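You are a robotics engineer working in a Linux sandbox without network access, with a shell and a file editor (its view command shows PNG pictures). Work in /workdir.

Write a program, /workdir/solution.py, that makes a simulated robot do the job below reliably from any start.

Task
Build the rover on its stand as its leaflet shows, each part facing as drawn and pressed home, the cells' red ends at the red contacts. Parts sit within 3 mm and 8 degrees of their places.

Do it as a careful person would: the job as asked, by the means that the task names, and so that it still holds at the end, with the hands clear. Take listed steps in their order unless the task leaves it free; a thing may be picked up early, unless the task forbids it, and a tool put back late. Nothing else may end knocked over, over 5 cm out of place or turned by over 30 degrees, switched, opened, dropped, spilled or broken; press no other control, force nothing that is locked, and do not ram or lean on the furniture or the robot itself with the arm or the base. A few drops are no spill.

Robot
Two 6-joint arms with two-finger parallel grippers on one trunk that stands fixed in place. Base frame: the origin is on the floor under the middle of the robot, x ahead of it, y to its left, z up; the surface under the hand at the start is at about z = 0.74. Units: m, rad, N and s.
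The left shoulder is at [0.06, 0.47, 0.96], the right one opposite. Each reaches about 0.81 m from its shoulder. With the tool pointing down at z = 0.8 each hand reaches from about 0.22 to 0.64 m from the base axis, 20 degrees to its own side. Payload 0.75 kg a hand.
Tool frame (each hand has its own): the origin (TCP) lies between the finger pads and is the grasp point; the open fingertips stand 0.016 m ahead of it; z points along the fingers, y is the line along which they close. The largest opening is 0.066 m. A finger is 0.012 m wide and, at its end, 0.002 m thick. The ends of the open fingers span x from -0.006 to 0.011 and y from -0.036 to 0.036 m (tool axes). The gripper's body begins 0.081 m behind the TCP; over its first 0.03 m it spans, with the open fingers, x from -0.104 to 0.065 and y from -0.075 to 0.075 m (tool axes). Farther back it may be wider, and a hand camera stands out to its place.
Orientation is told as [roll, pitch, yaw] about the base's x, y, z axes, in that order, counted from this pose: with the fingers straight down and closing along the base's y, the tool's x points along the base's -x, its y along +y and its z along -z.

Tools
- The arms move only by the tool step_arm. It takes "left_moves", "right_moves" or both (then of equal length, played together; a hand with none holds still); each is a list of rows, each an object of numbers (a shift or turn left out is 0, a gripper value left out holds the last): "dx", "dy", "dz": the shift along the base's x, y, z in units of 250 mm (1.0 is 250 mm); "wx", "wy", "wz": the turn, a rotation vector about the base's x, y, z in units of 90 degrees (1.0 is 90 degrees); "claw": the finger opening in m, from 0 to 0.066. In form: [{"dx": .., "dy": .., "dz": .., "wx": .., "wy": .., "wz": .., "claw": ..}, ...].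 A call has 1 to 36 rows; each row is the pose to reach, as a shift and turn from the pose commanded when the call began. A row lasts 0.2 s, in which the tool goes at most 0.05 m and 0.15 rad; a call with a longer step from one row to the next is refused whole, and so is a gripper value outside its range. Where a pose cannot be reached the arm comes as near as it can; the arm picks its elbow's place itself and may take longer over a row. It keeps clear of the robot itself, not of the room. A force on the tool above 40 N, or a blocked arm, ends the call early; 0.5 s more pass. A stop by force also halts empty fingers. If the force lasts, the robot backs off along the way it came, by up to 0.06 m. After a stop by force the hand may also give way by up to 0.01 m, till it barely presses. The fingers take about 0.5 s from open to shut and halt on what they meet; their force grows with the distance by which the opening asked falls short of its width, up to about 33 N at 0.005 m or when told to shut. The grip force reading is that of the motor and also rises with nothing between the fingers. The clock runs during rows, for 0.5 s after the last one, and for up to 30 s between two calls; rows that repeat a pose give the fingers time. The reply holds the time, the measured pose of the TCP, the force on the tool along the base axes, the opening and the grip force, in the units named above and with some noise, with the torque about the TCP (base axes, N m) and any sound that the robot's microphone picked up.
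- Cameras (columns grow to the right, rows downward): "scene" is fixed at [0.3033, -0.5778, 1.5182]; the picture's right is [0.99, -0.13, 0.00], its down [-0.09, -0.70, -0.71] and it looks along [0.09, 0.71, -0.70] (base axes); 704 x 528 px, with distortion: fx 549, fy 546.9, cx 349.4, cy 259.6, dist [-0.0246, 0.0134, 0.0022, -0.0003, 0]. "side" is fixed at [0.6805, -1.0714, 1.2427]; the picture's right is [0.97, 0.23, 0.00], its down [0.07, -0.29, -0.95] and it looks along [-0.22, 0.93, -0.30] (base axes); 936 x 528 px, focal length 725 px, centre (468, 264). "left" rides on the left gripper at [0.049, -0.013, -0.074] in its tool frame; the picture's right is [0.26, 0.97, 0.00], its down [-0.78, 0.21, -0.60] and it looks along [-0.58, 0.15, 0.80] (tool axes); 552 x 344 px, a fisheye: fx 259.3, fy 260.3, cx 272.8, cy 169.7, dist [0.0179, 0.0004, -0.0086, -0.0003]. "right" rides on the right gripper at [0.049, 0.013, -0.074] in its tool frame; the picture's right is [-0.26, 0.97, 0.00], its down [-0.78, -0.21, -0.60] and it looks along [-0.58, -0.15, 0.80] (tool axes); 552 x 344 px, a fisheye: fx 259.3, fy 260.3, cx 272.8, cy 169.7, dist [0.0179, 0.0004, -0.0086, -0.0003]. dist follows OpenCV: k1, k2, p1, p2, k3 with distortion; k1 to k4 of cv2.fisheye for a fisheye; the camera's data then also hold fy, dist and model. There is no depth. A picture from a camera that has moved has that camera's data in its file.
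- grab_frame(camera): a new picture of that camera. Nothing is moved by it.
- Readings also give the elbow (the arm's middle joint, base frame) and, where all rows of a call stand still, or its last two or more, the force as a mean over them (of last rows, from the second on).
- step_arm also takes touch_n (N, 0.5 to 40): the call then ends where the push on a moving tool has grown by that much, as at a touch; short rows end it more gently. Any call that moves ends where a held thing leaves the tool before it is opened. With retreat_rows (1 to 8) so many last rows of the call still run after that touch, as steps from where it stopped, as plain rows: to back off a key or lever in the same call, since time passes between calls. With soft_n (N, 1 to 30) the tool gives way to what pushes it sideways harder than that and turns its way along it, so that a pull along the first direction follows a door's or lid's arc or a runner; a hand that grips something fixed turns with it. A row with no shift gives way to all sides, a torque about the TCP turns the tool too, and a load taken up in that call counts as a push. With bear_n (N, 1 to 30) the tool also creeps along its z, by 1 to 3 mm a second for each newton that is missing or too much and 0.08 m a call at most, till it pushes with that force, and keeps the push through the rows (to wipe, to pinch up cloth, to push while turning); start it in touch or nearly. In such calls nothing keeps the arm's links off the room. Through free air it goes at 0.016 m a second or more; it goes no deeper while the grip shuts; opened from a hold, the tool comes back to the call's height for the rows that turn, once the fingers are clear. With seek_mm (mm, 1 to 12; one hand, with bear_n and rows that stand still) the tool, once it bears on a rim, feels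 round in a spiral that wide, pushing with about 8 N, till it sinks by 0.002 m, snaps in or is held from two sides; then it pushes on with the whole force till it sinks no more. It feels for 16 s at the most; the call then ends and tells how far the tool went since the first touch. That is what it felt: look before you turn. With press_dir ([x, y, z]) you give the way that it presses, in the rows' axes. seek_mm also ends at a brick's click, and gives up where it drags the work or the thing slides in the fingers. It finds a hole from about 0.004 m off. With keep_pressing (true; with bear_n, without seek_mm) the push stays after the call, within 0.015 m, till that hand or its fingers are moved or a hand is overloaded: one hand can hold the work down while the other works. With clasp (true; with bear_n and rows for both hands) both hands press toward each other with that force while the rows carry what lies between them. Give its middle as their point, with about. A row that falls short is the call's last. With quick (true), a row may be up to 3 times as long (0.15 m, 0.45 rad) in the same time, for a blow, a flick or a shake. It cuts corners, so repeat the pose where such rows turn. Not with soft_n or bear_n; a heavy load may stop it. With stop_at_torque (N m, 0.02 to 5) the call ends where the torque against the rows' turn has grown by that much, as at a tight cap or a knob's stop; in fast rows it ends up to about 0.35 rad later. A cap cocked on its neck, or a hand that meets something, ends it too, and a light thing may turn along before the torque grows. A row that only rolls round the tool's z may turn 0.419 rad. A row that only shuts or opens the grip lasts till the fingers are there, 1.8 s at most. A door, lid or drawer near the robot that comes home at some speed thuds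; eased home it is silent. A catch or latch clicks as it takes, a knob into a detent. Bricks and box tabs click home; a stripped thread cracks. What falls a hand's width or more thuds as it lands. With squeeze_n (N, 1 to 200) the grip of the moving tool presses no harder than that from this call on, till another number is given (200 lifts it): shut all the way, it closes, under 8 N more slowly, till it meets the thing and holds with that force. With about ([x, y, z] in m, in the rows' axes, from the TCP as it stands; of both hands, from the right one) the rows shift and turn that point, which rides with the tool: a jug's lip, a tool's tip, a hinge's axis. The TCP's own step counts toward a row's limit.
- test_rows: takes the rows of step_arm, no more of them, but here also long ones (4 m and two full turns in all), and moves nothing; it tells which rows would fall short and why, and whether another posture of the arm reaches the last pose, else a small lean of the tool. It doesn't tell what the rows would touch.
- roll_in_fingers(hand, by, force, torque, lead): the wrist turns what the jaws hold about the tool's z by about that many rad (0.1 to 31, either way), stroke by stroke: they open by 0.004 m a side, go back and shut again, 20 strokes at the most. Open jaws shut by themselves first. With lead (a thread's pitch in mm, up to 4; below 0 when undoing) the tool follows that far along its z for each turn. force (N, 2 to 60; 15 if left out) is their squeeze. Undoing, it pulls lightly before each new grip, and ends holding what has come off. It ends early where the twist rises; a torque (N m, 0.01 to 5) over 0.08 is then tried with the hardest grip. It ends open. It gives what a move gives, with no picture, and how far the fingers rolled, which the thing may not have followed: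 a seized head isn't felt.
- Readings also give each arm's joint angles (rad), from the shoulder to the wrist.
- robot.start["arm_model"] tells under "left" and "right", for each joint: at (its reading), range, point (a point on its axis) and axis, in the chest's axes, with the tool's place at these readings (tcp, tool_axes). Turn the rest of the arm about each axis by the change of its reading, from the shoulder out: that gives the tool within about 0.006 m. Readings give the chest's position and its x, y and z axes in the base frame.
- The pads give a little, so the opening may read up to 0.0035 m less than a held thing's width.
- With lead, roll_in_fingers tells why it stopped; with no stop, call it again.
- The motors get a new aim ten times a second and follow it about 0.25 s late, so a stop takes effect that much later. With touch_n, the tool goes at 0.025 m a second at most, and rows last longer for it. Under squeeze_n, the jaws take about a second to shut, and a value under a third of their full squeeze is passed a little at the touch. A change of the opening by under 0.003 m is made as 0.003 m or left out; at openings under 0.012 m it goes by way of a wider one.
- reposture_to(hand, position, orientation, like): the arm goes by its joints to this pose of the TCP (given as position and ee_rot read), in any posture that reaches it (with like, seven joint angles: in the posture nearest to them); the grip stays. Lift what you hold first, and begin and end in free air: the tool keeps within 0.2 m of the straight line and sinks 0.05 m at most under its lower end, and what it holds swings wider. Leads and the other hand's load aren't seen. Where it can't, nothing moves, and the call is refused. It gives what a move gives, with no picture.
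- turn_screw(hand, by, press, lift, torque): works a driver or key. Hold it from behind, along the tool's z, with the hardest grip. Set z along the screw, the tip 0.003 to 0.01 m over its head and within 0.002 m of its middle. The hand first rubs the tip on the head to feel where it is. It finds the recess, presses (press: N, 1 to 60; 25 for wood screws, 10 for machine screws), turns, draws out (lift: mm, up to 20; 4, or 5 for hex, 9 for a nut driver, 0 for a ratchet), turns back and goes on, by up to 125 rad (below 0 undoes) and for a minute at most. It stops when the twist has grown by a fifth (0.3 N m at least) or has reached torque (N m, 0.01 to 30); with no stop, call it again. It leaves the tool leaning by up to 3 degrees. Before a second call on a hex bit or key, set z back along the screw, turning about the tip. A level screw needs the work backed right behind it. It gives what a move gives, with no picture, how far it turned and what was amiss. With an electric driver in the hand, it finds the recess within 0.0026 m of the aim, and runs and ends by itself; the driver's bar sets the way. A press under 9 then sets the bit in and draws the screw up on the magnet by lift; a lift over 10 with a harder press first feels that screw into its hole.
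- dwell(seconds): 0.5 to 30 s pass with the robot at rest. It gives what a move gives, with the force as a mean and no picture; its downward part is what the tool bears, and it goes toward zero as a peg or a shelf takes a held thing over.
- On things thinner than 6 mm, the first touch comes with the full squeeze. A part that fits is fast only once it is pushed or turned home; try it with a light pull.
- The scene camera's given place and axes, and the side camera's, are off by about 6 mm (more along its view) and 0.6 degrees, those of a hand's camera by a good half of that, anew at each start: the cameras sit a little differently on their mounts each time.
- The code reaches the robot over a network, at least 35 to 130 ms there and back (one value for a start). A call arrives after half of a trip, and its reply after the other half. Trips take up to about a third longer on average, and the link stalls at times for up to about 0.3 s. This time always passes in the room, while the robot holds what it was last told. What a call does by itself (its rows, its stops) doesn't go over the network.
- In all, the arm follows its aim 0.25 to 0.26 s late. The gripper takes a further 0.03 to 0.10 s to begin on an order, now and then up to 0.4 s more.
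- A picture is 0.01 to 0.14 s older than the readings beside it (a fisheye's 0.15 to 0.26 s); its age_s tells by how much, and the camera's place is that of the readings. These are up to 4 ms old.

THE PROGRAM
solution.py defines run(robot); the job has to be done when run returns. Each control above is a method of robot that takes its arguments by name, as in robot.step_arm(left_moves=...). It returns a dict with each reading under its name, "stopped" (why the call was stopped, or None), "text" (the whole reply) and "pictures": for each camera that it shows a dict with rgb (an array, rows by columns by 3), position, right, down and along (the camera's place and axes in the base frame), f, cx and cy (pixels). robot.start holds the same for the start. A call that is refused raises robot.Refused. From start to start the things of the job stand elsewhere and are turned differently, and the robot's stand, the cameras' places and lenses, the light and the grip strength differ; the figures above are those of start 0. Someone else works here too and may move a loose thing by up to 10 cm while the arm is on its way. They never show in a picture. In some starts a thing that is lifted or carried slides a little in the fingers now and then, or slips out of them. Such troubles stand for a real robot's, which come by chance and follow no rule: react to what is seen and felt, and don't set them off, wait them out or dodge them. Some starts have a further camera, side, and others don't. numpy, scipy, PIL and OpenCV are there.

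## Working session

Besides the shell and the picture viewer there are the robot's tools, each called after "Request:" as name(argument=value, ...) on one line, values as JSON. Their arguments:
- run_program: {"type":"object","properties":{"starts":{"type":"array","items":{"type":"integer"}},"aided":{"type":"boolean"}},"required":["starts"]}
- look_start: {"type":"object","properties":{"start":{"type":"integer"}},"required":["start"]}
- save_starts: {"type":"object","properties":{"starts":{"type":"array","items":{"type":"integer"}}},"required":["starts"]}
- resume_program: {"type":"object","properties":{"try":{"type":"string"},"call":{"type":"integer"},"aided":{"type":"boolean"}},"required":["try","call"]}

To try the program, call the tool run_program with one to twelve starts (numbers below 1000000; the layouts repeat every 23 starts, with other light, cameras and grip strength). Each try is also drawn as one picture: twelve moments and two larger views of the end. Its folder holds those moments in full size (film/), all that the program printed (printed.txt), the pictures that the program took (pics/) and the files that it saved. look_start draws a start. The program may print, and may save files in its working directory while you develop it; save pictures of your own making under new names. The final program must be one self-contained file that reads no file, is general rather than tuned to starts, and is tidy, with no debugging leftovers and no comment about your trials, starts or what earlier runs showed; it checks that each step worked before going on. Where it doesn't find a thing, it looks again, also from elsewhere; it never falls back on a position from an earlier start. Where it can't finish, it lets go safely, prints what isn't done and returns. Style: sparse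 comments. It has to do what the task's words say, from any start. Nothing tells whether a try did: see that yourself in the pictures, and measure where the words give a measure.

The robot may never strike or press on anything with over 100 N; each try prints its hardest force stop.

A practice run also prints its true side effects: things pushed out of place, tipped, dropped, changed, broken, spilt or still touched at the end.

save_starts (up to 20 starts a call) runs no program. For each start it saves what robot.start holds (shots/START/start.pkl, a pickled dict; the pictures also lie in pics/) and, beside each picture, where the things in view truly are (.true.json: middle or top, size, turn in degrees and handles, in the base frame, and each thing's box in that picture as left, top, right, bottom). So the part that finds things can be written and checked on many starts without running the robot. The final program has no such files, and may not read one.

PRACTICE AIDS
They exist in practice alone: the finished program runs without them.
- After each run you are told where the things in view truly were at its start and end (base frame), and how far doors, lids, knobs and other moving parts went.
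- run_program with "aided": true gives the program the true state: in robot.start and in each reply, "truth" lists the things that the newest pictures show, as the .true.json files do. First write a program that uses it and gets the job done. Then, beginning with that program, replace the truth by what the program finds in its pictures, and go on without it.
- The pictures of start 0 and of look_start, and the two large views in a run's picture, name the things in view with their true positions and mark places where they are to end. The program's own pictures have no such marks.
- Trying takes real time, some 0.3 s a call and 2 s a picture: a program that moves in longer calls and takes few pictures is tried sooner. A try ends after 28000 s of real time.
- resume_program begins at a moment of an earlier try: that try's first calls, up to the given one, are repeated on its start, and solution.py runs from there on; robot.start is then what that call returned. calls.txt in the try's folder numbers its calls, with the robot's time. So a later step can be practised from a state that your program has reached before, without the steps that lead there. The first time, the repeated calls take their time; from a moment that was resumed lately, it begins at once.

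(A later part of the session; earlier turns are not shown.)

```bash
cd /workdir; cat src/c_models.py; cat src/e_arm.py
```

```text
# ---------------------------------------------------------------- shapes
# The world's origin is on the mat under the middle of the chassis. A part's origin is the
# middle of the end that goes in first, and its axes are the world's once it is in place.

def both(*values):
    return itertools.product(*[(-v, v) for v in values])


def chassis():
    deck = 54.6
    solids = [box("blue", (0, 0), (110.0, 41.37), (51.80, deck), corner=2.0),
              box("black", (-55.55, 0), (9.00, 7.55), (deck, 68.45), 1.70),
              box("black", (-81.40, 0), (3.80, 7.50), (deck, 69.40), 1.40),
              box("black", (-104.25, 0), (5.30, 17.65), (deck, 63.05), 2.45),
              box("black", (63.60, -28.80), (3.55, 9.80), (deck, 63.41), 2.30),
              rod("black", (86.60, 0), [(10.65, deck), (10.65, 77.50)], 7.30)]
    for side in (-1, 1):
        solids.append(rod("black", (-58.55, side * 30.75), [(6.80, deck), (6.80, 63.40)], 4.60))
        for x in (-30.70, 44.90):
            solids += [rod("white", (x, side * 21.90), [(2.90, deck), (2.90, 81.50)]),
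                       rod("white", (x, side * 21.90), [(1.44, 81.50), (1.44, 85.40), (0.5, 87.40)])]
        for x in (-38.75, 52.90):
            solids.append(box("yellow", (x, side * 29.0), (17.60, 10.60), (30.00, 51.80)))
        for x in (-44.50, 59.00):
            solids += [rod("white", (x, 40.70), [(4.80, side * 39.6), (4.80, side * 46.70)], axis="y"),
                       rod("white", (x, 40.70), [(2.60, side * 46.70), (2.60, side * 57.90), (1.2, side * 60.60)], axis="y")]
    for x in (-9.80, 24.00):
        solids += [box("black", (x, 0), (12.35, 36.60), (deck, 56.50)),
                   box("black", (x, 34.80), (5.95, 1.90), (56.50, 72.30)),
                   box("red", (x, -34.80), (5.95, 1.90), (56.50, 72.30)),
                   box("red", (x, -24.80), (6.00, 7.00), (56.50, 56.8))]
        solids += [box("black", (x + a, b), (1.30, 2.91), (56.50, 66.30)) for a, b in both(11.00, 19.85)]
    return solids


def fixtures():
    plates = [((7.3, 0), (88, 41.2)), ((-97.5, 159.5), (42, 42)), ((92.1, 239.3), (32, 95)), ((102.1, -224.2), (25, 110)),
              ((-2.7, -224.2), (18, 100)), ((-102.6, -214.2), (13, 35)), ((-67.5, 274.6), (30, 19.5))]
    pockets = [((102.1, -224.2), (9.3, 7.8), 16.7), ((102.1, -296.2), (4.3, 8.1), 15.7), ((-2.7, -156.2), (5.9, 16), 12.8),
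               ((-2.7, -216.2), (4.1, 10.4), 11.7), ((-102.6, -214.2), (5.9, 18.3), 12.8)]
    pockets += [((x, 159.8), (12.5, 35.8), 10) for x in (-115.7, -75.7)]
    pockets += [((92.2, 171 + 46 * k), (26.5, 13.4), 14) for k in range(4)]
    solids = [box("white", at, half, (0, 4)) for at, half in plates]
    solids += [box("white", at, half, (4, top), 2.9) for at, half, top in pockets]
    solids += [rod("white", (-2.7, y), [(7.0, 4), (7.0, 12.9)], 3.8) for y in (-258.1, -298.1)]
    solids += [box("white", (-67.5, y), (30, 4), (4, 10)) for y in (259.1, 289.5)]
    return solids + [rod("white", (102.1, -146.2), [(9.8, 4), (9.8, 16.8)], 6.3), box("white", (7.3, 0), (73, 14), (4, 51))]


def bench():
    return [box("mat", (112.5, 0), (304.5, 393.5), (-1.0, 0), corner=20.0),
            box("wood", (150, -400), (367, 833), (-30, -1.0))]


def next_station():
    return [box("blind", (150, -730), (367, 230), (0, 120))]


def leaflet():
    return [box("white", (0, 0), (1.5, 213.5), (0, 299.0))]


def leaflet_foot():
    return [box("white", (95.5, 0), (95.5, 213.5), (0, 2.0))]


def cell():
    return [rod("red", (0, 9.0), [(9.0, -32.5), (9.0, -20.00)], axis="y"),
            rod("lime", (0, 9.0), [(9.0, -20.00), (9.0, 32.5)], axis="y")]


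def lamp():
    return [rod("silver", (0, 0), [(3.5, 0), (3.5, 8.0)]),
            rod("orange", (0, 0), [(7.0, 8.0), (7.0, 19.0), (5.6, 22.8), (0.5, 24.0)])]


def fuse():
    return [box("silver", (0, 0), (0.8, 7.3), (0, 7.0)),
            box("pink", (0, 0), (2.5, 9.5), (7.0, 20.0))]


def computer():
    solids = [box("green", (0, 0), (44.0, 28.0), (0, 1.6), corner=2.5),
              box("black", (6.0, 0), (12.2, 12.2), (1.6, 6.2), 1.8),
              box("black", (6.0, 0), (7.5, 7.5), (1.6, 2.4)),
              box("black", (-27.0, 0), (4.6, 14.7), (1.6, 9.6), 1.8)]
    solids += [box("silver", (35.5, y), (8.4, 7.2), (1.6, 16.6)) for y in (-8.0, 8.0)]
    return solids + [rod("silver", at, [(3.2, 1.6), (3.2, 1.7)], 1.6) for at in both(38.0, 22.0)]


def motor_board():
    solids = [box("black", (0, 0), (2.2, 12.5), (0, 7.5)),
              box("red", (0, 0), (12.0, 20.0), (7.5, 9.1)),
              box("black", (6.0, 0), (3.5, 5.5), (9.1, 9.9))]
    for side in (-1, 1):
        solids += [box("blue", (-7.0, side * 10.0), (4.3, 9.0), (9.1, 18.7)),
                   rod("silver", (7.0, side * 14.0), [(3.4, 9.1), (3.4, 19.0)])]
    return solids


def heat_sink():
    pins = (-8.7, -2.9, 2.9, 8.7)
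    return [box("copper", (0, 0), (10.0, 10.0), (0, 5.0))] + [
        box("copper", (x, y), (1.3, 1.3), (5.0, 16.0)) for x in pins for y in pins]


def scanner():
    return [rod("black", (0, 0), [(6.0, 0), (6.0, 12.0)]),
            rod("white", (0, 0), [(21.0, 12.0), (21.0, 21.8)]),
            rod("black", (0, 0), [(19.3, 21.8), (19.3, 28.8)]),
            rod("white", (0, 0), [(21.0, 28.8), (21.0, 33.8), (19.1, 36.0)])]


def bumper():
    return [box("black", (0, 0), (2.6, 15.0), (0, 8.0)),
            box("red", (0, 0), (6.0, 50.0), (8.0, 20.0), corner=3.0)]


def mast():
    return [box("grey", (0, 0), (6.0, 4.5), (0, 12.0)),
            box("grey", (0, 0), (8.0, 6.6), (12.0, 74.60)),
            box("grey", (-2.00, 0), (11.00, 17.0), (74.60, 102.0)),
            rod("black", (0, 88.0), [(7.0, -18.0), (7.0, -12.0)], axis="x")]


def range_sensor():
    return [box("black", (0, 0), (1.2, 5.0), (0, 11.0)),
            box("teal", (0, 0), (1.2, 22.5), (11.0, 32.0))] + [
        rod("silver", (y, 21.8), [(8.0, -13.6), (8.0, -1.2)], axis="x") for y in (-13.0, 13.0)]


def wheel():
    return [rod("black", (0, 0), [(26.00, -10.0), (27.0, -8.00), (27.0, 8.00), (26.00, 10.0)], 20.00, axis="y"),
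            rod("yellow", (0, 0), [(20.00, -8.01), (20.00, 8.01)], 2.70, axis="y")]


def fingers(gap, colour):
    blade = [(x, y, 16) for x in (-3.05, 6.7) for y in (-0.05, 2.15)] + [(17.7, 6.2, -36), (17.7, 25, -36), (-19, 25, -36)]
    blade += [(-28.5, 7.3, -57), (-28.5, 27.1, -57), (18.2, 7.3, -57), (18.2, 27.1, -57)]
    boss = loft([(circle(9.6), y) for y in (7.5, 26.6)], (16.8, -49.2), "y")
    root = loft([(rectangle(19.1, 9.5), z) for z in (-81, -57)], (-0.9, 17.5), "z")
    return [(colour, (np.array(points) + (0, gap / 2, 0)) * (1, side, 1), None, 0, "z")
            for side in (1, -1) for points in (blade, boss, root)]


@functools.cache
def hand_spheres(side):
    """Centres, radii and, for the fingers, the side to which they open; far from the tips they leave more room."""
    rows = []
    for h in (1.2, 3.5, 6.5, 10.3, 15, 21, 28.5, 38, 50, 65, 83):
        k = min(h, 58)
        r = 1.0 + 0.16 * k
        for x in np.linspace(-3.05 - 0.35 * k + r, 6.7 + 0.21 * k - r, 4 if h < 5 else 3):
            rows += [(x, s * (0.12 * k + r), 16 - h, r + 0.05 * h, s) for s in (-1, 1)]
    rows += [(17, s * 17, -49, 15, s) for s in (-1, 1)]
    rows += [(0, y, -99, 27, 0) for y in (-56, -28, 0, 28, 56)]
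    rows += [(0, 0, -130, 44, 0), (0, 0, -165, 44, 0), (0, 0, -200, 50, 0), (-45, 0, -112, 27, 0),
             (-80, -8, -104, 34, 0), (-80, 8, -104, 34, 0), (52, 13 * side, -86, 23, 0), (35, 13 * side, -110, 23, 0)]
    rows = np.array(rows)
    return rows[:, :3], rows[:, 3], rows[:, 4]


def hand_at(Ts, gap, side=0):
    """Spheres that fill a hand at each tool pose."""
    centres, radii, opening = hand_spheres(side)
    local = centres + (np.minimum(gap, 66.0)[..., None] * opening / 2)[..., None] * EY
    return local @ np.swapaxes(Ts[..., :3, :3], -1, -2) + Ts[..., None, :3, 3], radii


# ---------------------------------------------------------------- arms

SAG = np.array([0, 2.5, 2.5, 7, 7, 50]) / 1000
PLAY = np.array([1.5, 9, 5, 2, 3, 2]) / 1000


def gravity_torque(chain, q):
    upper, fore, _, R, elbow, wrist = chain.links(q)
    J, tcp, torque = chain.jacobian(q), wrist + R[:, 2] * HAND_LENGTH, np.zeros(6)
    for mass, at, joints in ((0.8, chain.shoulder + upper @ (20, 0, 206), 2), (0.75, elbow + fore[:, 2] * 190, 3),
                             (0.12, wrist + R[:, 2] * 45, 5), (0.6, tcp + R @ (-24, 0, -90), 6)):
        weight = -9.81e-3 * mass * EZ
        torque[:joints] += (np.r_[weight, np.cross(at - tcp, weight)] @ J)[:joints]
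    return torque


class Calibration:
    """Where the fingers truly are at given joint readings, learnt from pictures of the chassis."""

    LOCAL = np.array([0.04, 0.06, 0.06, 0.15, 0.15, 0.2]) * DEG
    SPAN = np.array([0.25, 0.25, 0.3, 0.5, 0.5, 0.7])

    def __init__(self, chain):
        self.chain, self.offsets, self.sightings = chain, np.zeros(6), []

    def features(self, q):
        """The nudges that each source of error, at its usual size, gives the tool."""
        q = q + self.offsets
        upper, fore, _, R, _, wrist = self.chain.links(q)
        J, torque, nothing = self.chain.jacobian(q), gravity_torque(self.chain, q), np.zeros((3, 2))
        lever = wrist + R[:, 2] * HAND_LENGTH - self.chain.shoulder
        return np.hstack([
            J * np.array([1, 1.5, 2, 3, 3, 3]) * DEG,
            np.r_[np.diag([12.0, 12, 3]), np.zeros((3, 3))],
            np.array([np.r_[np.cross(e, lever), e] for e in (EX, EY)]).T * 0.3 * DEG,
            np.r_[np.c_[upper[:, 2], fore[:, 2]], nothing] * 2,
            np.r_[R, np.zeros((3, 3))] * 2,
            np.r_[nothing, R[:, :2]] * 0.5 * DEG,
            (J * torque)[:, 1:] * np.array([0.2, 0.5, 2, 2, 5]) * DEG,
            (J * np.tanh(torque / (1, 1, 1, 0.05, 0.05, 0.01)))[:, 3:] * 0.5 * DEG]), J * self.LOCAL

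    def kinship(self, a, b):
        return np.exp(-0.5 * (((a[:, None] - b) / self.SPAN) ** 2).sum(2)).repeat(6, 0).repeat(6, 1)

    def add(self, q, T, info):
        self.sightings = self.sightings[:12] + self.sightings[12:][-70:] + [(q, T, info)]
        self.qs = np.array([q for q, _, _ in self.sightings])
        for again in (True, False):
            F, local = (np.vstack(x) for x in zip(*map(self.features, self.qs)))
            covariance = F @ F.T + local @ local.T * self.kinship(self.qs, self.qs)
            errors = []
            for k, (q, T, info) in enumerate(self.sightings):
                rows = slice(6 * k, 6 * k + 6)
                covariance[rows, rows] += (np.linalg.inv(info + belief(50, 20)) + np.linalg.inv(belief(0.2, 0.08))
                                           + 0.3 * local[rows] @ local[rows].T)
                errors.append(between(self.chain.forward(q + self.offsets), T) + self.chain.jacobian(q + self.offsets) @ self.offsets)
            self.F, self.local, self.inverse = F, local, np.linalg.inv(covariance)
            self.weights = self.inverse @ np.concatenate(errors)
            if again:
                self.offsets = (F.T @ self.weights)[:6] * np.array([1, 1.5, 2, 3, 3, 3]) * DEG

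    def predict(self, q):
        """The tool's pose and its covariance."""
        T, (F, local) = self.chain.forward(q + self.offsets), self.features(q)
        covariance = F @ F.T + 1.3 * local @ local.T
        if not self.sightings:
            return T, covariance
        shared = F @ self.F.T + local @ self.local.T * self.kinship(q[None], self.qs)
        step = shared @ self.weights - self.chain.jacobian(q + self.offsets) @ self.offsets
        return nudged(T, step), covariance - shared @ self.inverse @ shared.T


class Link:
    """The robot and its latest readings."""

    def __init__(self, robot):
        self.robot, self.reply = robot, robot.start

    def step(self, **arguments):
        self.reply = self.robot.step_arm(**arguments)
        return self.reply

    def picture(self, camera):
        return Picture(self.robot.grab_frame(camera=camera)["pictures"][camera])


class Arm:
    def __init__(self, link, name):
        self.link, self.name, self.side = link, name, -1 if name == "left" else 1
        start = link.reply
        shoulder = np.array(start["chest position"]) + np.array(start["arm_model"][name]["point"][1]) @ np.array(start["chest axes"])
        self.motors = Chain(self.side, shoulder * 1000)
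        self.mount = nominal_mount(self.side)
        self.lag, self.rest = np.zeros(6), self.q
        self.grey, self.load = None, None
        self.home = self.motors.solve(pose((300, -480 * self.side, 1010), TOOL_DOWN))[0]
        self.set_origin(pose())

    def set_origin(self, T):
        self.chain = Chain(self.side, apply(inv(T), self.motors.shoulder), -rotvec(T)[2])
        self.calibration = Calibration(self.chain)

    def reading(self, name):
        return np.array(self.link.reply[f"{self.name}_{name}"])

    @property
    def q(self):
        R = Rotation.from_euler("xyz", self.reading("ee_rot")).as_matrix() @ TOOL_DOWN
        return self.motors.solve(pose(self.reading("position") * 1000, R))[0]

    @property
    def gap(self):
        return float(self.reading("finger_gap")) * 1000

    @property
    def tool(self):
        return self.calibration.predict(self.q)[0]

    def joints(self, T):
        q = self.chain.solve(T)[0] - self.calibration.offsets
        for _ in range(3):
            J = self.chain.jacobian(q + self.calibration.offsets)
            q = q + np.clip(np.linalg.solve(J, between(self.calibration.predict(q)[0], T)), -0.1, 0.1)
        return q

    def strain(self, Ts):
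        """Rough joint readings for many tool poses, and how awkward each is; inf where out of reach."""
        true, reach = self.chain.solve(Ts)
        q = true - self.calibration.offsets
        room = np.minimum(q - JOINT_RANGE[:, 0], JOINT_RANGE[:, 1] - q)
        room[..., 2] = np.minimum(room[..., 2], np.minimum(q[..., 2], true[..., 2]) - 0.46)
        room[..., 3] -= 0.5
        room[..., 4] = np.minimum(room[..., 4], q[..., 4] - 0.2)
        cost = (np.maximum(1 - room / (0.2, 0.1, 0.4, 0.6, 0.3, 0.3), 0) ** 2).sum(-1)
        *_, fore, _, R, _, wrist = self.chain.links(true)
        block = R @ (-80, 0, HAND_LENGTH - 104)
        folded = np.linalg.norm(block - fore[..., 2] * np.minimum((block * fore[..., 2]).sum(-1), 0)[..., None], axis=-1) < 85
        return q, np.where((room.min(-1) > 0.04) & (reach > 280) & ~folded, cost, np.inf)

    def limb(self, q):
        """Spheres along the forearm."""
        *_, elbow, wrist = self.chain.links(q + self.calibration.offsets)
        return elbow[..., None, :] + (wrist - elbow)[..., None, :] * np.linspace(0, 0.8, 5)[:, None], np.full(5, 50.0)

    def spaced(self, path, pace):
        """Joint angles for the rows along a path, eased at both ends."""
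        fine = np.vstack([np.linspace(a, b, int(np.abs(b - a).max() / 0.02) + 2) for a, b in zip(path, path[1:])])
        Ts = self.motors.forward(fine)
        turn = np.linalg.norm(np.diff(Ts[:, :3, :3], axis=0), axis=(1, 2)) / np.sqrt(2)
        shift = np.linalg.norm(np.diff(Ts[:, :3, 3], axis=0), axis=1)
        way = np.r_[0, np.cumsum(np.max([shift / 45, turn / 0.14, np.abs(np.diff(fine, axis=0)).max(1) / 0.2], 0) / pace + 1e-9)]
        n = int(np.ceil(way[-1] + (1 if way[-1] > 1 else 0)))
        strides = np.r_[0.5, np.ones(n - 2), 0.5] if n > 1 else np.ones(1)
        marks = np.cumsum(strides) / strides.sum() * way[-1]
        return np.stack([np.interp(marks, way, column) for column in fine.T], 1)

    def aim(self, q, lag):
        return self.motors.forward(q - SAG * gravity_torque(self.motors, q) + lag)

    def rows(self, start, aims, claw):
        rows = []
        for aim in aims:
            step = between(start, aim) / (250, 250, 250, np.pi / 2, np.pi / 2, np.pi / 2)
            rows.append(dict(zip(("dx", "dy", "dz", "wx", "wy", "wz"), step.tolist())))
            if claw is not None:
                rows[-1]["claw"] = float(np.clip(claw, 0, 66)) / 1000
        return {f"{self.name}_moves": rows}

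    def follow(self, path, pace=1.0, claw=None, hold=1, **options):
        """Runs through joint waypoints, allowing for sag and friction; False if that was cut short."""
        begin = self.q
        lag = np.clip(self.lag - (begin - self.rest), -PLAY, PLAY)
        start, aims, anchor, asked = self.aim(begin, lag), [], begin, lag
        for q in self.spaced([begin, *path], pace):
            moved = np.abs(q - anchor) > 0.0004
            asked, anchor = np.where(moved, PLAY * np.sign(q - anchor), asked), np.where(moved, q, anchor)
            aim, before = self.aim(q, asked), aims[-1] if aims else start
            if (np.array(apart(before, aim)) > (49, 0.147)).any():
                aims.append(nudged(before, between(before, aim) / 2))
            aims.append(aim)
        aims += aims[-1:] * hold
        done = True
        while aims and done:
            count = 20 if len(aims) > 22 else min(len(aims), 22)
            reply = self.link.step(**self.rows(start, aims[:count], claw), **options)
            done = not reply["stopped"] and "out of reach" not in reply["text"]
            start, aims = aims[count - 1], aims[count:]
        self.rest = self.q
        left = np.where(np.abs(path[-1] - begin) > 0.03, 0, path[-1] - self.rest)
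        self.lag = np.clip(asked + left, -PLAY, PLAY) * done
        return done

    def stay(self, rows=1, claw=None, **options):
        return self.link.step(**self.rows(np.eye(4), [np.eye(4)] * rows, claw), **options)

    def glide(self, T, pace=0.5, **options):
        """Goes to a tool pose in a straight line."""
        now = self.tool
        step = between(now, T)
        count = int(np.linalg.norm(step[:3]) / 20) + 1
        return self.follow([self.joints(nudged(now, step * k / count)) for k in range(1, count + 1)], pace, **options)

    def settle(self, T, point=(0, 0, 0), tolerance=0.5, loose=None, tries=5):
        """Steers a point of the tool to its place at pose T, caring little about the loose direction."""
        W = np.diag([1, 1, 1, 30, 30, 30.0])
        if loose is not None:
            W[:3, :3] -= 0.8 * np.outer(loose, loose)
        for attempt in range(tries + 1):
            q, now = self.q, self.tool
            error = W @ between(now @ pose(point), T @ pose(point))
            miss = max(np.linalg.norm(error[:3]), np.linalg.norm(error[3:]))
            if miss < tolerance or attempt == tries:
                return miss
            J = self.chain.jacobian(q + self.calibration.offsets)
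            J[:3] += np.cross(J[3:].T, now[:3, :3] @ point).T
            J = W @ J
            step = np.linalg.solve(J, error)
            # The big joints stick when they turn back, so small errors are left to the others.
            free = ~((PLAY > 0.004) & (step * self.lag < 0) & (np.abs(step) < 0.006))
            step = np.zeros(6)
            step[free] = np.linalg.lstsq(J[:, free], error, rcond=None)[0]
            if not self.follow([q + np.clip(step, -0.1, 0.1)]):
                return np.inf
```

```bash
cd /workdir; cat src/f_bench.py src/g_parts.py
```

```text
# ---------------------------------------------------------------- the bench

class Trouble(Exception):
    """A step didn't work."""


CHASSIS, FIXTURES, BENCH = Shape(chassis()), Shape(fixtures(), 2), Shape(bench(), 20)
LEAFLET, LEAFLET_FOOT, LEAFLET_LEAN = Shape(leaflet(), 5), Shape(leaflet_foot(), 10), pose(R=rot(30.5 * DEG * EY))
NEXT_STATION = Shape(next_station(), 100)
STATION = [(CHASSIS, pose()), (FIXTURES, pose()), (BENCH, pose())]
looks_of = functools.cache(Looks)


@functools.cache
def finger_shape(gap, colour="blind"):
    return Shape(fingers(gap, colour), 1 if colour == "black" else 10)


def supporter(shape, clues, edge_share=1.0):
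    """A function that scores poses of a shape by the mean support of several pictures."""
    def score(Ts, spread):
        total = 0
        for clue in clues:
            faces, edges = clue.scores(looks_of(shape), Ts, spread)
            total = total + faces + edge_share * edges
        return total / len(clues)
    return score


def find_station(picture):
    """The station's pose in the base frame, and the picture posed in the station's."""
    picture = picture.posed(shifted(picture.T, (-450, 0, -740)), [(BENCH, pose())])
    score = supporter(CHASSIS, [Clues(picture, np.zeros(3), 600)])
    Ts = np.array([pose((x, y, 0), rot(EZ * yaw * DEG)) for x in range(-120, 121, 15)
                   for y in range(-300, 301, 15) for yaw in (-15, 0, 15)])
    Ts = Ts[np.argsort(-score(Ts, 16))[:6]]
    Ts, scores = anneal(score, Ts, CHASSIS.middle, np.outer([12, 8, 5, 3, 2], (1, 1, 0.3)), np.outer([6, 4, 2, 1, 1], EZ))
    T, _, (outline,) = fit_edges(CHASSIS, Ts[0], [(picture, [])], belief(10, (0.6, 0.6, 3)), (4, 3, 2), gap=2)
    if scores[0] < 0.1 or outline.weights.mean() < 0.15:
        raise Trouble("the chassis isn't in sight")
    eye, seen = picture.T[:3, 3], apply(T, 57 * EZ)
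    seen = eye + (seen - eye) * (eye[2] - 57) / (eye[2] - seen[2])
    return pose(seen + (450, 0, 683), rot(EZ * rotvec(T)[2])), picture.posed(inv(T) @ picture.T, STATION)


class Bench:
    """The two arms and what is known of the things around them."""

    def __init__(self, robot, parts):
        self.link = Link(robot)
        self.arms = [Arm(self.link, name) for name in ("left", "right")]
        self.parts, self.scene_camera, self.margin = parts, None, 45
        self.easel = [(LEAFLET, pose((170, y, 0)) @ LEAFLET_LEAN) for y in (-200, 200)]

    def other(self, arm):
        return self.arms[1 - self.arms.index(arm)]

    def bodies(self, *but):
        return STATION + self.easel + [(part.shape, part.T) for part in self.parts
                                       if part.T is not None and not part.holder and part not in but]

    def obstacles(self, *but):
        return self.bodies(*but) + [(NEXT_STATION, pose())]

    def hands(self, *but):
        """The fingers and what they hold, as bodies."""
        found = []
        for arm in self.arms:
            tool = arm.tool
            found.append((finger_shape(round(arm.gap) or -2), tool))
            if arm.load and arm.load not in but:
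                found.append((arm.load.shape, tool @ arm.load.grip))
        return found

    # ------------------------------------------------------------ moving

    def bulk(self, arm, q, gap=None):
        """Spheres that fill an arm's hand, forearm and load at many joint readings."""
        Ts = arm.chain.forward(q + arm.calibration.offsets)
        error = between(arm.chain.forward(q[0] + arm.calibration.offsets), arm.calibration.predict(q[0])[0])
        Ts[:, :3, 3] += error[:3]
        groups = [hand_at(Ts, arm.gap if gap is None else gap, arm.side), arm.limb(q)]
        if arm.load:
            points = apply(arm.load.grip, arm.load.skin)
            groups.append((points @ Ts[:, :3, :3].transpose(0, 2, 1) + Ts[:, None, :3, 3], np.ones(len(points))))
        return np.concatenate([c for c, _ in groups], 1), np.concatenate([r for _, r in groups])

    def room(self, arm, q, gap=None):
        """Clearance from the bench, the things on it and the other arm."""
        centres, radii = self.bulk(arm, q, gap)
        other = self.other(arm)
        theirs, sizes = self.bulk(other, other.q[None])
        return np.minimum(clearance(self.obstacles(), centres, radii, self.margin + 5), sphere_gap(centres, radii, theirs[0], sizes))

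    def route(self, arm, goal, gap=None):
        """Joint waypoints that keep clear of everything, or None."""
        begin = arm.q
        ends = [self.room(arm, q[None], gap)[0] for q in (begin, goal)]
        lifts = [np.array([0, -a, b, 0, 0, 0]) for a, b in ((0, 0), (0.12, 0.04), (0.25, 0.15), (0.45, 0.4))]
        routes = [[begin, begin + a, goal + b, goal] for a in lifts for b in lifts]
        routes.sort(key=lambda r: np.abs(np.diff(r, axis=0)).sum())
        for _ in range(120):
            a, b = (lifts[RANDOM.integers(4)] + RANDOM.normal(size=6) * (0.1, 0.05, 0.15, 0.1, 0.15, 0) for _ in "ab")
            middle = (begin + goal) / 2
            middle[:3] += RANDOM.random() * (arm.home[:3] - middle[:3]) + lifts[RANDOM.integers(4)][:3]
            routes.append([begin, begin + a * RANDOM.random(), middle, goal + b * RANDOM.random(), goal])
        best, fallback = -self.margin, None
        for route in routes:
            q = np.vstack([np.linspace(a, b, int((np.abs(b - a) * (40, 40, 30, 15, 15, 8)).max()) + 2) for a, b in zip(route, route[1:])])
            inner = np.array(route[1:-1])
            if (inner[:, 4] < min(0.2, begin[4])).any() or (inner[:, 2] < min(0.5, begin[2])).any() or (
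                    np.abs(inner - JOINT_RANGE.mean(1)) > np.ptp(JOINT_RANGE, axis=1) / 2).any():
                continue
            way = np.r_[0, np.cumsum(np.linalg.norm(np.diff(arm.chain.forward(q)[:, :3, 3], axis=0), axis=1))]
            room = self.room(arm, q, gap)
            short = (room - np.minimum(self.margin, np.minimum(ends[0] + 0.2 * way, ends[1] + 0.2 * (way[-1] - way)) - 2)).min()
            if short >= 0:
                return route[1:]
            if short > best and room.min() >= min(6, min(ends) - 1):
                best, fallback = short, route[1:]
        return fallback

    def travel(self, arm, goal, claw=None, pace=1.0):
        route = self.route(arm, goal, None if claw is None else max(claw, arm.gap))
        if route is None:
            raise Trouble("no free way for the arm")
        if not arm.follow(route, pace, claw):
            raise Trouble("the arm was stopped on its way")

    @staticmethod
    def parked(arm):
        return np.abs(arm.q - arm.home)[:3].max() < 0.15

    def park(self, arm):
        if not self.parked(arm):
            self.travel(arm, np.r_[arm.home[:3], 0, arm.home[4], np.clip(arm.q[5], -1.5, 1.5)])

    # ------------------------------------------------------------ seeing

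    def viewpoints(self, arm, target, distance, elevation=60, unlike=(), but=()):
        """Joint readings from which the hand's camera has a spot in view, with their costs, best first."""
        directions = sphere_points(260)
        directions = directions[directions[:, 2] > 0.25]
        hidden = cast(self.bodies(*but), target, directions)[0] < distance
        cost = 2 * np.abs(np.arcsin(directions[:, 2]) - elevation * DEG) + 6 * hidden
        for eye in unlike:
            cost += 4 * np.maximum(1 - np.arccos(np.clip(directions @ unit(eye - target), -1, 1)) / (50 * DEG), 0)
        sight = swing((-0.36, -0.1 * arm.side, 1), EZ)
        R = np.array([swing(EZ, -d) for d in directions])[:, None] @ about(2, np.arange(16) * np.pi / 8) @ sight
        found = []
        for stretch in (1, 1.25, 1.6):
            Ts = poses((target + directions * distance * stretch)[:, None] - R @ arm.mount[:3, 3], R)
            q, strain = arm.strain(Ts)
            total = cost[:, None] + strain + 5 * (stretch - 1) + 0.5 * np.abs(q - arm.q).max(-1)
            found.append(np.c_[total.ravel(), q.reshape(-1, 6)])
        found = np.vstack(found)
        found = found[np.argsort(found[:, 0])[:np.isfinite(found[:, 0]).sum()]]
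        for k in range(0, len(found), 200):
            some = found[k:k + 200]
            some = some[self.room(arm, some[:, 1:], None if arm.load else 66) > 0.7 * self.margin]
            if len(some) > 3:
                return some[:, 1:], some[:, 0]
        return [], [np.inf]

    def go_to_view(self, arm, target, distance, **wishes):
        for q in self.viewpoints(arm, np.array(target, float), distance, **wishes)[0][:12:3]:
            route = self.route(arm, q, None if arm.load else 66)
            if route and arm.follow(route, claw=None if arm.load else 66):
                return
        raise Trouble("no place to look from")

    def posed(self, arm, picture, q, *but):
        if arm.grey is not None:
            picture.grey = arm.grey
        picture.hands = self.hands(*but)
        picture = picture.posed(arm.calibration.predict(q)[0] @ arm.mount, self.bodies(*but) + picture.hands)
        arm.grey = picture.grey
        return picture

    def look(self, arm, *but):
        """A picture from a hand; where it shows the chassis, it also teaches the arm where it is."""
        picture, q = self.link.picture(arm.name), arm.q
        self.sight_chassis(arm, self.posed(arm, picture, q), q)
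        return self.posed(arm, picture, q, *but)

    def sight_chassis(self, arm, picture, q):
        tool, covariance = arm.calibration.predict(q)
        if np.linalg.norm(picture.T[:3, 3] - CHASSIS.middle) > 450:
            return False
        lever = np.eye(6)
        lever[:3, 3:] = np.cross(np.eye(3), -tool[:3, 3]).T
        covariance = lever @ covariance @ lever.T
        doubt, T = np.sqrt(np.trace(covariance[:3, :3])), pose()
        others = [body for body in picture.bodies if body[0] is not CHASSIS]
        if doubt > 6:
            score = supporter(CHASSIS, [Clues(picture.posed(picture.T, [(BENCH, pose())]), CHASSIS.middle, 200)])
            Ts = np.array([nudged(T, step) for step in RANDOM.multivariate_normal(np.zeros(6), 1.5 * covariance, 600)])
            Ts = Ts[np.argsort(-score(Ts, 16))[:6]]
            T = anneal(score, Ts, CHASSIS.middle, (10, 8, 6, 4, 3, 2, 2, 1), (4, 3, 3, 2, 2, 1.5, 1, 1), 40)[0][0]
        widths = (8, 5, 3, 2) if doubt > 2.5 else (4, 2)
        T, info, (outline,) = fit_edges(CHASSIS, T, [(picture, others)], np.linalg.inv(2 * covariance), widths, pose(), 4)
        if outline.weights.sum() < 60 or outline.weights.mean() < 0.25:
            return False
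        arm.calibration.add(q, inv(T) @ tool, lever.T @ (info / 4) @ lever)
        return True

    def overview(self):
        picture = self.link.picture("scene")
        picture.hands = self.hands()
        return picture.posed(self.scene_camera, self.bodies() + picture.hands)

    # ------------------------------------------------------------ getting ready

    def set_up(self):
        """Finds the station and the easel and calibrates both arms; gives the pictures taken."""
        for arm in self.arms:
            arm.follow([arm.home], claw=66)
        origin, scene = find_station(self.link.picture("scene"))
        self.scene_camera = scene.T
        for arm in self.arms:
            arm.set_origin(origin)
        pictures = [scene]
        for arm in self.arms:
            pictures += self.calibrate(arm)
            self.park(arm)
        self.find_easel(pictures)
        self.margin = 20
        return pictures

    def calibrate(self, arm):
        shots = []
        for x, distance, elevation in ((0, 250, 60), (-40, 220, 45), (30, 220, 60), (-30, 210, 75)):
            self.go_to_view(arm, (x, 0, 95), distance - 35, elevation=elevation, unlike=[p.T[:3, 3] for p, _ in shots])
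            shots.append((self.posed(arm, self.link.picture(arm.name), arm.q), arm.q))
        self.fit_mount(arm, [picture for picture, _ in shots])
        waiting = shots
        for _ in range(2):
            waiting = [(picture, q) for picture, q in waiting if not self.sight_chassis(arm, self.posed(arm, picture, q), q)]
        if len(waiting) > 2:
            raise Trouble(f"the {arm.name} hand can't make out the chassis")
        return [self.posed(arm, picture, q) for picture, q in shots]

    @staticmethod
    def fit_mount(arm, pictures):
        """Finds how the camera sits on the hand from the outline of the fingers."""
        views = [(picture.posed(arm.mount, []), []) for picture in pictures]
        T = fit_edges(finger_shape(66, "black"), pose(), views, belief(3, 0.3), (30, 16, 8, 4, 2), gap=4, slack=(0.02, 0.01), rim=True)[0]
        arm.mount = inv(T) @ arm.mount

    def find_easel(self, pictures):
        score = supporter(LEAFLET, [Clues(picture.posed(picture.T, STATION), np.array([300.0, 0, 130]), 700) for picture in pictures])
        Ts = np.array([pose((x, y, 0), rot(EZ * yaw * DEG)) @ LEAFLET_LEAN for x in range(150, 351, 20)
                       for y in range(-250, 251, 25) for yaw in (-20, -10, 0, 10, 20)])
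        Ts = Ts[np.argsort(-score(Ts, 30))[:4]]
        T = anneal(score, Ts, np.zeros(3), np.outer([20, 12, 8, 5, 3], (1, 1, 0)), np.outer([6, 4, 2, 1, 1], EZ))[0][0]
        self.easel = [(LEAFLET, T), (LEAFLET_FOOT, T @ inv(LEAFLET_LEAN))]


# ---------------------------------------------------------------- parts

class Kind:
    """A kind of part: its shape, telling colours, the side it lies safely on, where to pinch it and its symmetry."""

    def __init__(self, solids, keys, underside, pinches, turns=1, axis=EZ, flips=False):
        self.shape, self.keys, self.axis, self.round = Shape(solids, 0.7), keys, axis, turns > 4
        self.pinches = pinches
        shape = self.shape
        self.symmetries = np.array([pose(shape.middle, rot(axis * 2 * np.pi * k / turns) @ flip) @ pose(-shape.middle)
                                    for flip in [np.eye(3), rot(EZ * np.pi)][:1 + flips] for k in range(turns)])
        self.skin = shape.points[np.argsort(shape.lot)[:70]]
        self.corners = shape.vertices[ConvexHull(shape.vertices).vertices]
        mass = shape.halves.prod(1)
        self.centre = mass @ shape.centres / mass.sum()
        planes = hull(self.corners)[0]
        heights = -(planes[:, :3] @ self.centre + planes[:, 3])
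        self.downs = np.array([n for n, h in zip(planes[:, :3], heights) if (planes[:, :3] @ n * h - heights).max() < 1e-3])
        self.rests = []
        for down in self.downs:
            if all((self.symmetries[:, :3, :3] @ down @ R[2]).min() > -0.98 for R in self.rests):
                self.rests.append(swing(down, -EZ))
        self.lying = self.laid(swing(self.downs[np.argmax(self.downs @ underside)], -EZ), np.zeros(3))

    def grasps(self):
        return Grasps(self)

    def lowest(self, Ts):
        return (Ts[..., 2, :3] @ self.corners.T).min(-1) + Ts[..., 2, 3]

    def laid(self, R, spot, floor=0.0):
        """Poses with the given rotations, their middle over a spot and their lowest point on a floor."""
        Ts = poses(spot - R @ self.shape.middle, R)
        Ts[..., 2, 3] += floor - self.lowest(Ts)
        return Ts

    def unrest(self, Ts):
        """How far poses are from lying flat on the mat, from 0 to 1."""
        tilt = np.arccos(np.clip((-Ts[:, 2, :3] @ self.downs.T).max(1), -1, 1))
        return 1 - np.exp(-(tilt / (10 * DEG)) ** 2 - (self.lowest(Ts) / 5) ** 2)

    def gap(self, A, B):
        """Shift of the middle and turn from pose A to pose B, symmetry aside."""
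        traces = np.einsum("ij,kij->k", A[:3, :3].T @ B[:3, :3], self.symmetries[:, :3, :3])
        turn = np.arccos(np.clip((traces.max() - 1) / 2, -1, 1))
        if self.round:
            cosine = (A[:3, :3] @ self.axis) @ (B[:3, :3] @ self.axis)
            turn = np.arccos(min(1, abs(cosine) if len(self.symmetries) > 24 else max(cosine, -1)))
        return np.linalg.norm(apply(A, self.shape.middle) - apply(B, self.shape.middle)), turn

    def distinct(self, Ts, count, shift, turn):
        kept = []
        for T in Ts:
            if len(kept) < count and all((np.array(self.gap(K, T)) > (shift, turn * DEG)).any() for K in kept):
                kept.append(T)
        return np.array(kept)

    def scorer(self, pictures, spot, reach):
        clues = [Clues(picture, spot, self.shape.radius + reach) for picture in pictures]
        support = supporter(self.shape, clues, 1.0 if self.keys else 2.0)
        return lambda Ts, spread: (support(Ts, spread) - 0.12 * self.unrest(Ts)
                                   - 0.05 * np.maximum(-self.lowest(Ts) - 2 - spread / 2, 0))

    def guesses(self, score, spot, doubt, known=()):
        """Likely poses of a loose part whose middle is about doubt mm from a spot; the best comes first."""
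        R = (about(2, np.arange(36) * 10 * DEG)[:, None] @ np.array(self.rests)).reshape(-1, 3, 3)
        R = np.concatenate([np.resize(R, (1300, 3, 3)), Rotation.random(900, random_state=RANDOM).as_matrix()])
        Ts = self.laid(R, spot + RANDOM.normal(size=(len(R), 3)) * doubt * 0.6)
        lift = np.maximum(spot[2] - Ts[:, 2, :3] @ self.shape.middle - Ts[:, 2, 3], 0)
        Ts[:, 2, 3] += lift * (RANDOM.random(len(Ts)) < 0.4)
        size = max(2.5, self.shape.radius / 6)
        Ts = self.distinct(Ts[np.argsort(-score(Ts, max(size, doubt / 2)))[:200]], 14, 2.5 * size, 28)
        Ts = np.concatenate([Ts, np.reshape(known, (-1, 4, 4))])
        turn = min(14, 400 / self.shape.radius)
        Ts = anneal(score, Ts, self.shape.middle, size * np.array([1, 0.8, 0.6, 0.5]), turn * np.array([1, 0.8, 0.6, 0.5]))[0]
        return anneal(score, self.distinct(Ts, 6, size, 15), self.shape.middle, size * np.array([0.5, 0.4, 0.3, 0.2, 0.15]),
                      turn * np.array([0.5, 0.4, 0.3, 0.2, 0.15]), 36)


PAD = np.array([1.8, 0, 11.0])


class Grasps:
    """Tool poses in a part's frame that pinch it, with their widths and costs."""

    def __init__(self, kind):
        Ts, widths, costs, family = map(np.concatenate, zip(*itertools.starmap(self.pinching, kind.pinches)))
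        centres, radii = hand_at(Ts, widths + 6)
        free = clearance([(kind.shape, pose())], centres, radii, 3) > 0
        self.Ts, self.widths, self.costs = Ts[free], widths[free], costs[free]
        self.family = np.unique(family[free], axis=0, return_inverse=True)[1].ravel()
        self.laying = lying_cost(kind, self.Ts, self.widths)

    @staticmethod
    def pinching(axis, centre, half, cost):
        """Grasps across a block: from all round, at several spots and depths."""
        closing, half = np.eye(3)["xyz".index(axis)], np.array(half, float)
        u, v = np.eye(3)[closing == 0]
        spots = [np.linspace(-1, 1, n) * (h - 3) if n > 1 else [0] for h in (half @ u, half @ v) for n in [min(int(h / 5.5) * 2 + 1, 5)]]
        angle, flip, a, b, back = np.array(list(itertools.product(range(0, 360, 15), (-1, 1), *spots, (0, 1.2, 2.4, 3.6)))).T
        y, z = np.outer(flip, closing), np.outer(np.cos(angle * DEG), u) + np.outer(np.sin(angle * DEG), v)
        R = np.stack([np.cross(y, z), y, z], -1)
        pads = np.outer(a, u) + np.outer(b, v) - back[:, None] * z
        patch = np.array([(i, 0, k) for i in range(-4, 5, 2) for k in range(-4, 5, 2)]) @ R.transpose(0, 2, 1) + pads[:, None]
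        overlap = np.clip((half - np.abs(patch)) / 2 + 0.5, 0, 1)[..., closing == 0].prod(2).mean(1)
        overlap /= overlap.max()
        family = np.c_[angle // 30, flip, (pads + centre + back[:, None] * z) // 14, np.abs(y)]
        found = poses(pads + centre - R @ PAD, R), np.full(len(R), 2 * half @ closing), cost + 0.12 * back + 1.5 * (1 - overlap), family
        return [x[overlap > 0.4] for x in found]

    def best(self, costs, count):
        """Indices of the cheapest grasps that differ from each other."""
        order = np.argsort(costs)[:np.isfinite(costs).sum()]
        return order[np.sort(np.unique(self.family[order], return_index=True)[1])][:count]


def tightness(room):
    return np.where(room > 0.2, 1.5 * np.exp(-np.abs(room)), np.inf)


def lying_cost(kind, Ts, widths):
    """What it costs to set a part down on the mat, or take it from there, with each grasp."""
    centres, radii = hand_at(Ts, widths + 6)
    up = (kind.lying @ kind.symmetries)[:, 2]
    up = np.unique(up.round(3), axis=0)
    return np.min([tightness((centres @ row[:3] + row[3] - radii).min(1)) + 2 * (1 + Ts[:, :3, 2] @ row[:3]) for row in up], 0)


# A pinch is a closing axis, the middle and half sizes of the block between the fingers, and a cost.
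KINDS = {
    "cell": Kind(cell(), ("lime",), -EZ, [("x", (0, 0, 9), (9, 11, 4), 0)], 24, EY),
    "wheel": Kind(wheel(), ("yellow",), EY, [("x", (0, 0, 0), (27, 8, 4), 0), ("y", (0, 0, 21), (5.4, 10, 5), 0.5)], 24, EY, True),
    "computer": Kind(computer(), ("green",), -EZ, [
        ("y", (35.5, 0, 9.1), (8.4, 15.2, 7.5), 0.3), ("x", (35.5, 0, 9.1), (8.4, 10, 7.5), 0.6),
        ("y", (-27, 0, 5.6), (4.6, 14.7, 4), 0.5), ("x", (-27, 0, 5.6), (4.6, 10, 4), 0.5),
        ("y", (6, 0, 3.9), (5, 12.2, 2.3), 1), ("x", (6, 0, 3.9), (12.2, 5, 2.3), 1),
        ("z", (0, 22, 0.8), (25, 5, 0.8), 1), ("z", (0, -22, 0.8), (25, 5, 0.8), 1)]),
    "bumper": Kind(bumper(), ("red",), EX, [("x", (0, 0, 14), (6, 40, 6), 0), ("z", (0, 33, 14), (6, 13, 6), 0.3),
                                            ("z", (0, -33, 14), (6, 13, 6), 0.3)], 2),
    "motor board": Kind(motor_board(), ("red", "blue"), -EX, [
        ("y", (0, 0, 8.3), (12, 20, 0.8), 0.5), ("y", (-7, 0, 13.5), (4.3, 19.3, 5.2), 0.3),
        ("x", (-7, 0, 14), (4.3, 5, 4.7), 0.5), ("x", (0, 0, 8.3), (12, 14, 0.8), 0.7),
        ("z", (7, 0, 8.7), (4, 5, 1.2), 0.7), ("y", (0, 0, 3.7), (2.2, 12.5, 3.7), 0.7)]),
    "range sensor": Kind(range_sensor(), ("teal",), -EX, [
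        ("y", (0, 0, 21.5), (1.2, 22.5, 10.5), 0), ("x", (-6.2, 13, 21.8), (7.4, 5.4, 5.4), 0.3),
        ("x", (-6.2, -13, 21.8), (7.4, 5.4, 5.4), 0.3), ("y", (0, 0, 5.4), (1.2, 5, 5.4), 1)]),
    "fuse": Kind(fuse(), ("pink",), EX, [("y", (0, 0, 13.5), (2.5, 9.5, 6.5), 0), ("x", (0, 0, 13.5), (2.5, 5, 6.5), 0),
                                         ("z", (0, 0, 10), (2.5, 7, 10), 1.5)], 2),
    "heat sink": Kind(heat_sink(), ("copper",), -EZ, [("y", (0, 0, 8), (10, 10, 8), 0), ("z", (0, 0, 8), (10, 10, 8), 1)], 4),
    "lamp": Kind(lamp(), ("orange",), -EZ, [("y", (0, 0, 14), (4, 7, 6), 0), ("y", (0, 0, 4), (3, 3.5, 4), 1.5)], 24),
    "scanner": Kind(scanner(), ("white",), -EZ, [("y", (0, 0, 23), (4, 21, 11), 0), ("y", (0, 0, 6), (4, 6, 5.4), 1.5)], 24),
    "mast": Kind(mast(), (), -EX, [("y", (0, 0, 43), (5.4, 6.6, 28), 0), ("x", (0, 0, 43), (8, 5.4, 28), 0),
                                   ("y", (-2, 0, 88), (10.9, 17, 13), 0.1), ("x", (-2, 0, 98), (11, 10, 4), 0.8)]),
}


class Part:
    """T is where it lies, None while that isn't known; grip is its pose in its holder's tool frame."""

    def __init__(self, name):
        self.name, self.kind = name, KINDS[name]
        self.shape, self.skin = self.kind.shape, self.kind.skin
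        self.T = self.holder = self.grip = self.seat = None
        self.views, self.dismissed = [], []

    @property
    def middle(self):
        return apply(self.T, self.shape.middle)


class Seat:
    """A part's place on the chassis, the way it is pushed in and how deep it goes."""

    def __init__(self, name, at, depth, push=-EZ):
        self.name, self.T, self.depth, self.push = name, pose(at), depth, push


SEATS = [Seat("cell", (24.0, 0, 56.5), 16), Seat("cell", (-9.8, 0, 56.5), 16),
         Seat("fuse", (63.6, -28.8, 56.4), 7), Seat("lamp", (-58.55, -30.75, 55.4), 8), Seat("lamp", (-58.55, 30.75, 55.4), 8),
         Seat("computer", (7.1, 0, 81.5), 6), Seat("heat sink", (13.1, 0, 83.9), 4), Seat("motor board", (-19.9, 0, 83.6), 7.5),
         Seat("scanner", (86.6, 0, 65.5), 12), Seat("bumper", (-104.25, 0, 55.05), 8),
         Seat("range sensor", (-81.4, 0, 58.4), 11), Seat("mast", (-55.55, 0, 56.45), 12)]
SEATS += [Seat("wheel", (x, side * 56.7, 40.7), 14, -side * EY) for side in (-1, 1) for x in (59.0, -44.5)]
RACKED = {"cell": [pose((x, 159.8, 4)) for x in (-75.7, -115.7)], "wheel": [pose((92.2, 171 + 46 * k, 31)) for k in range(4)]}
```

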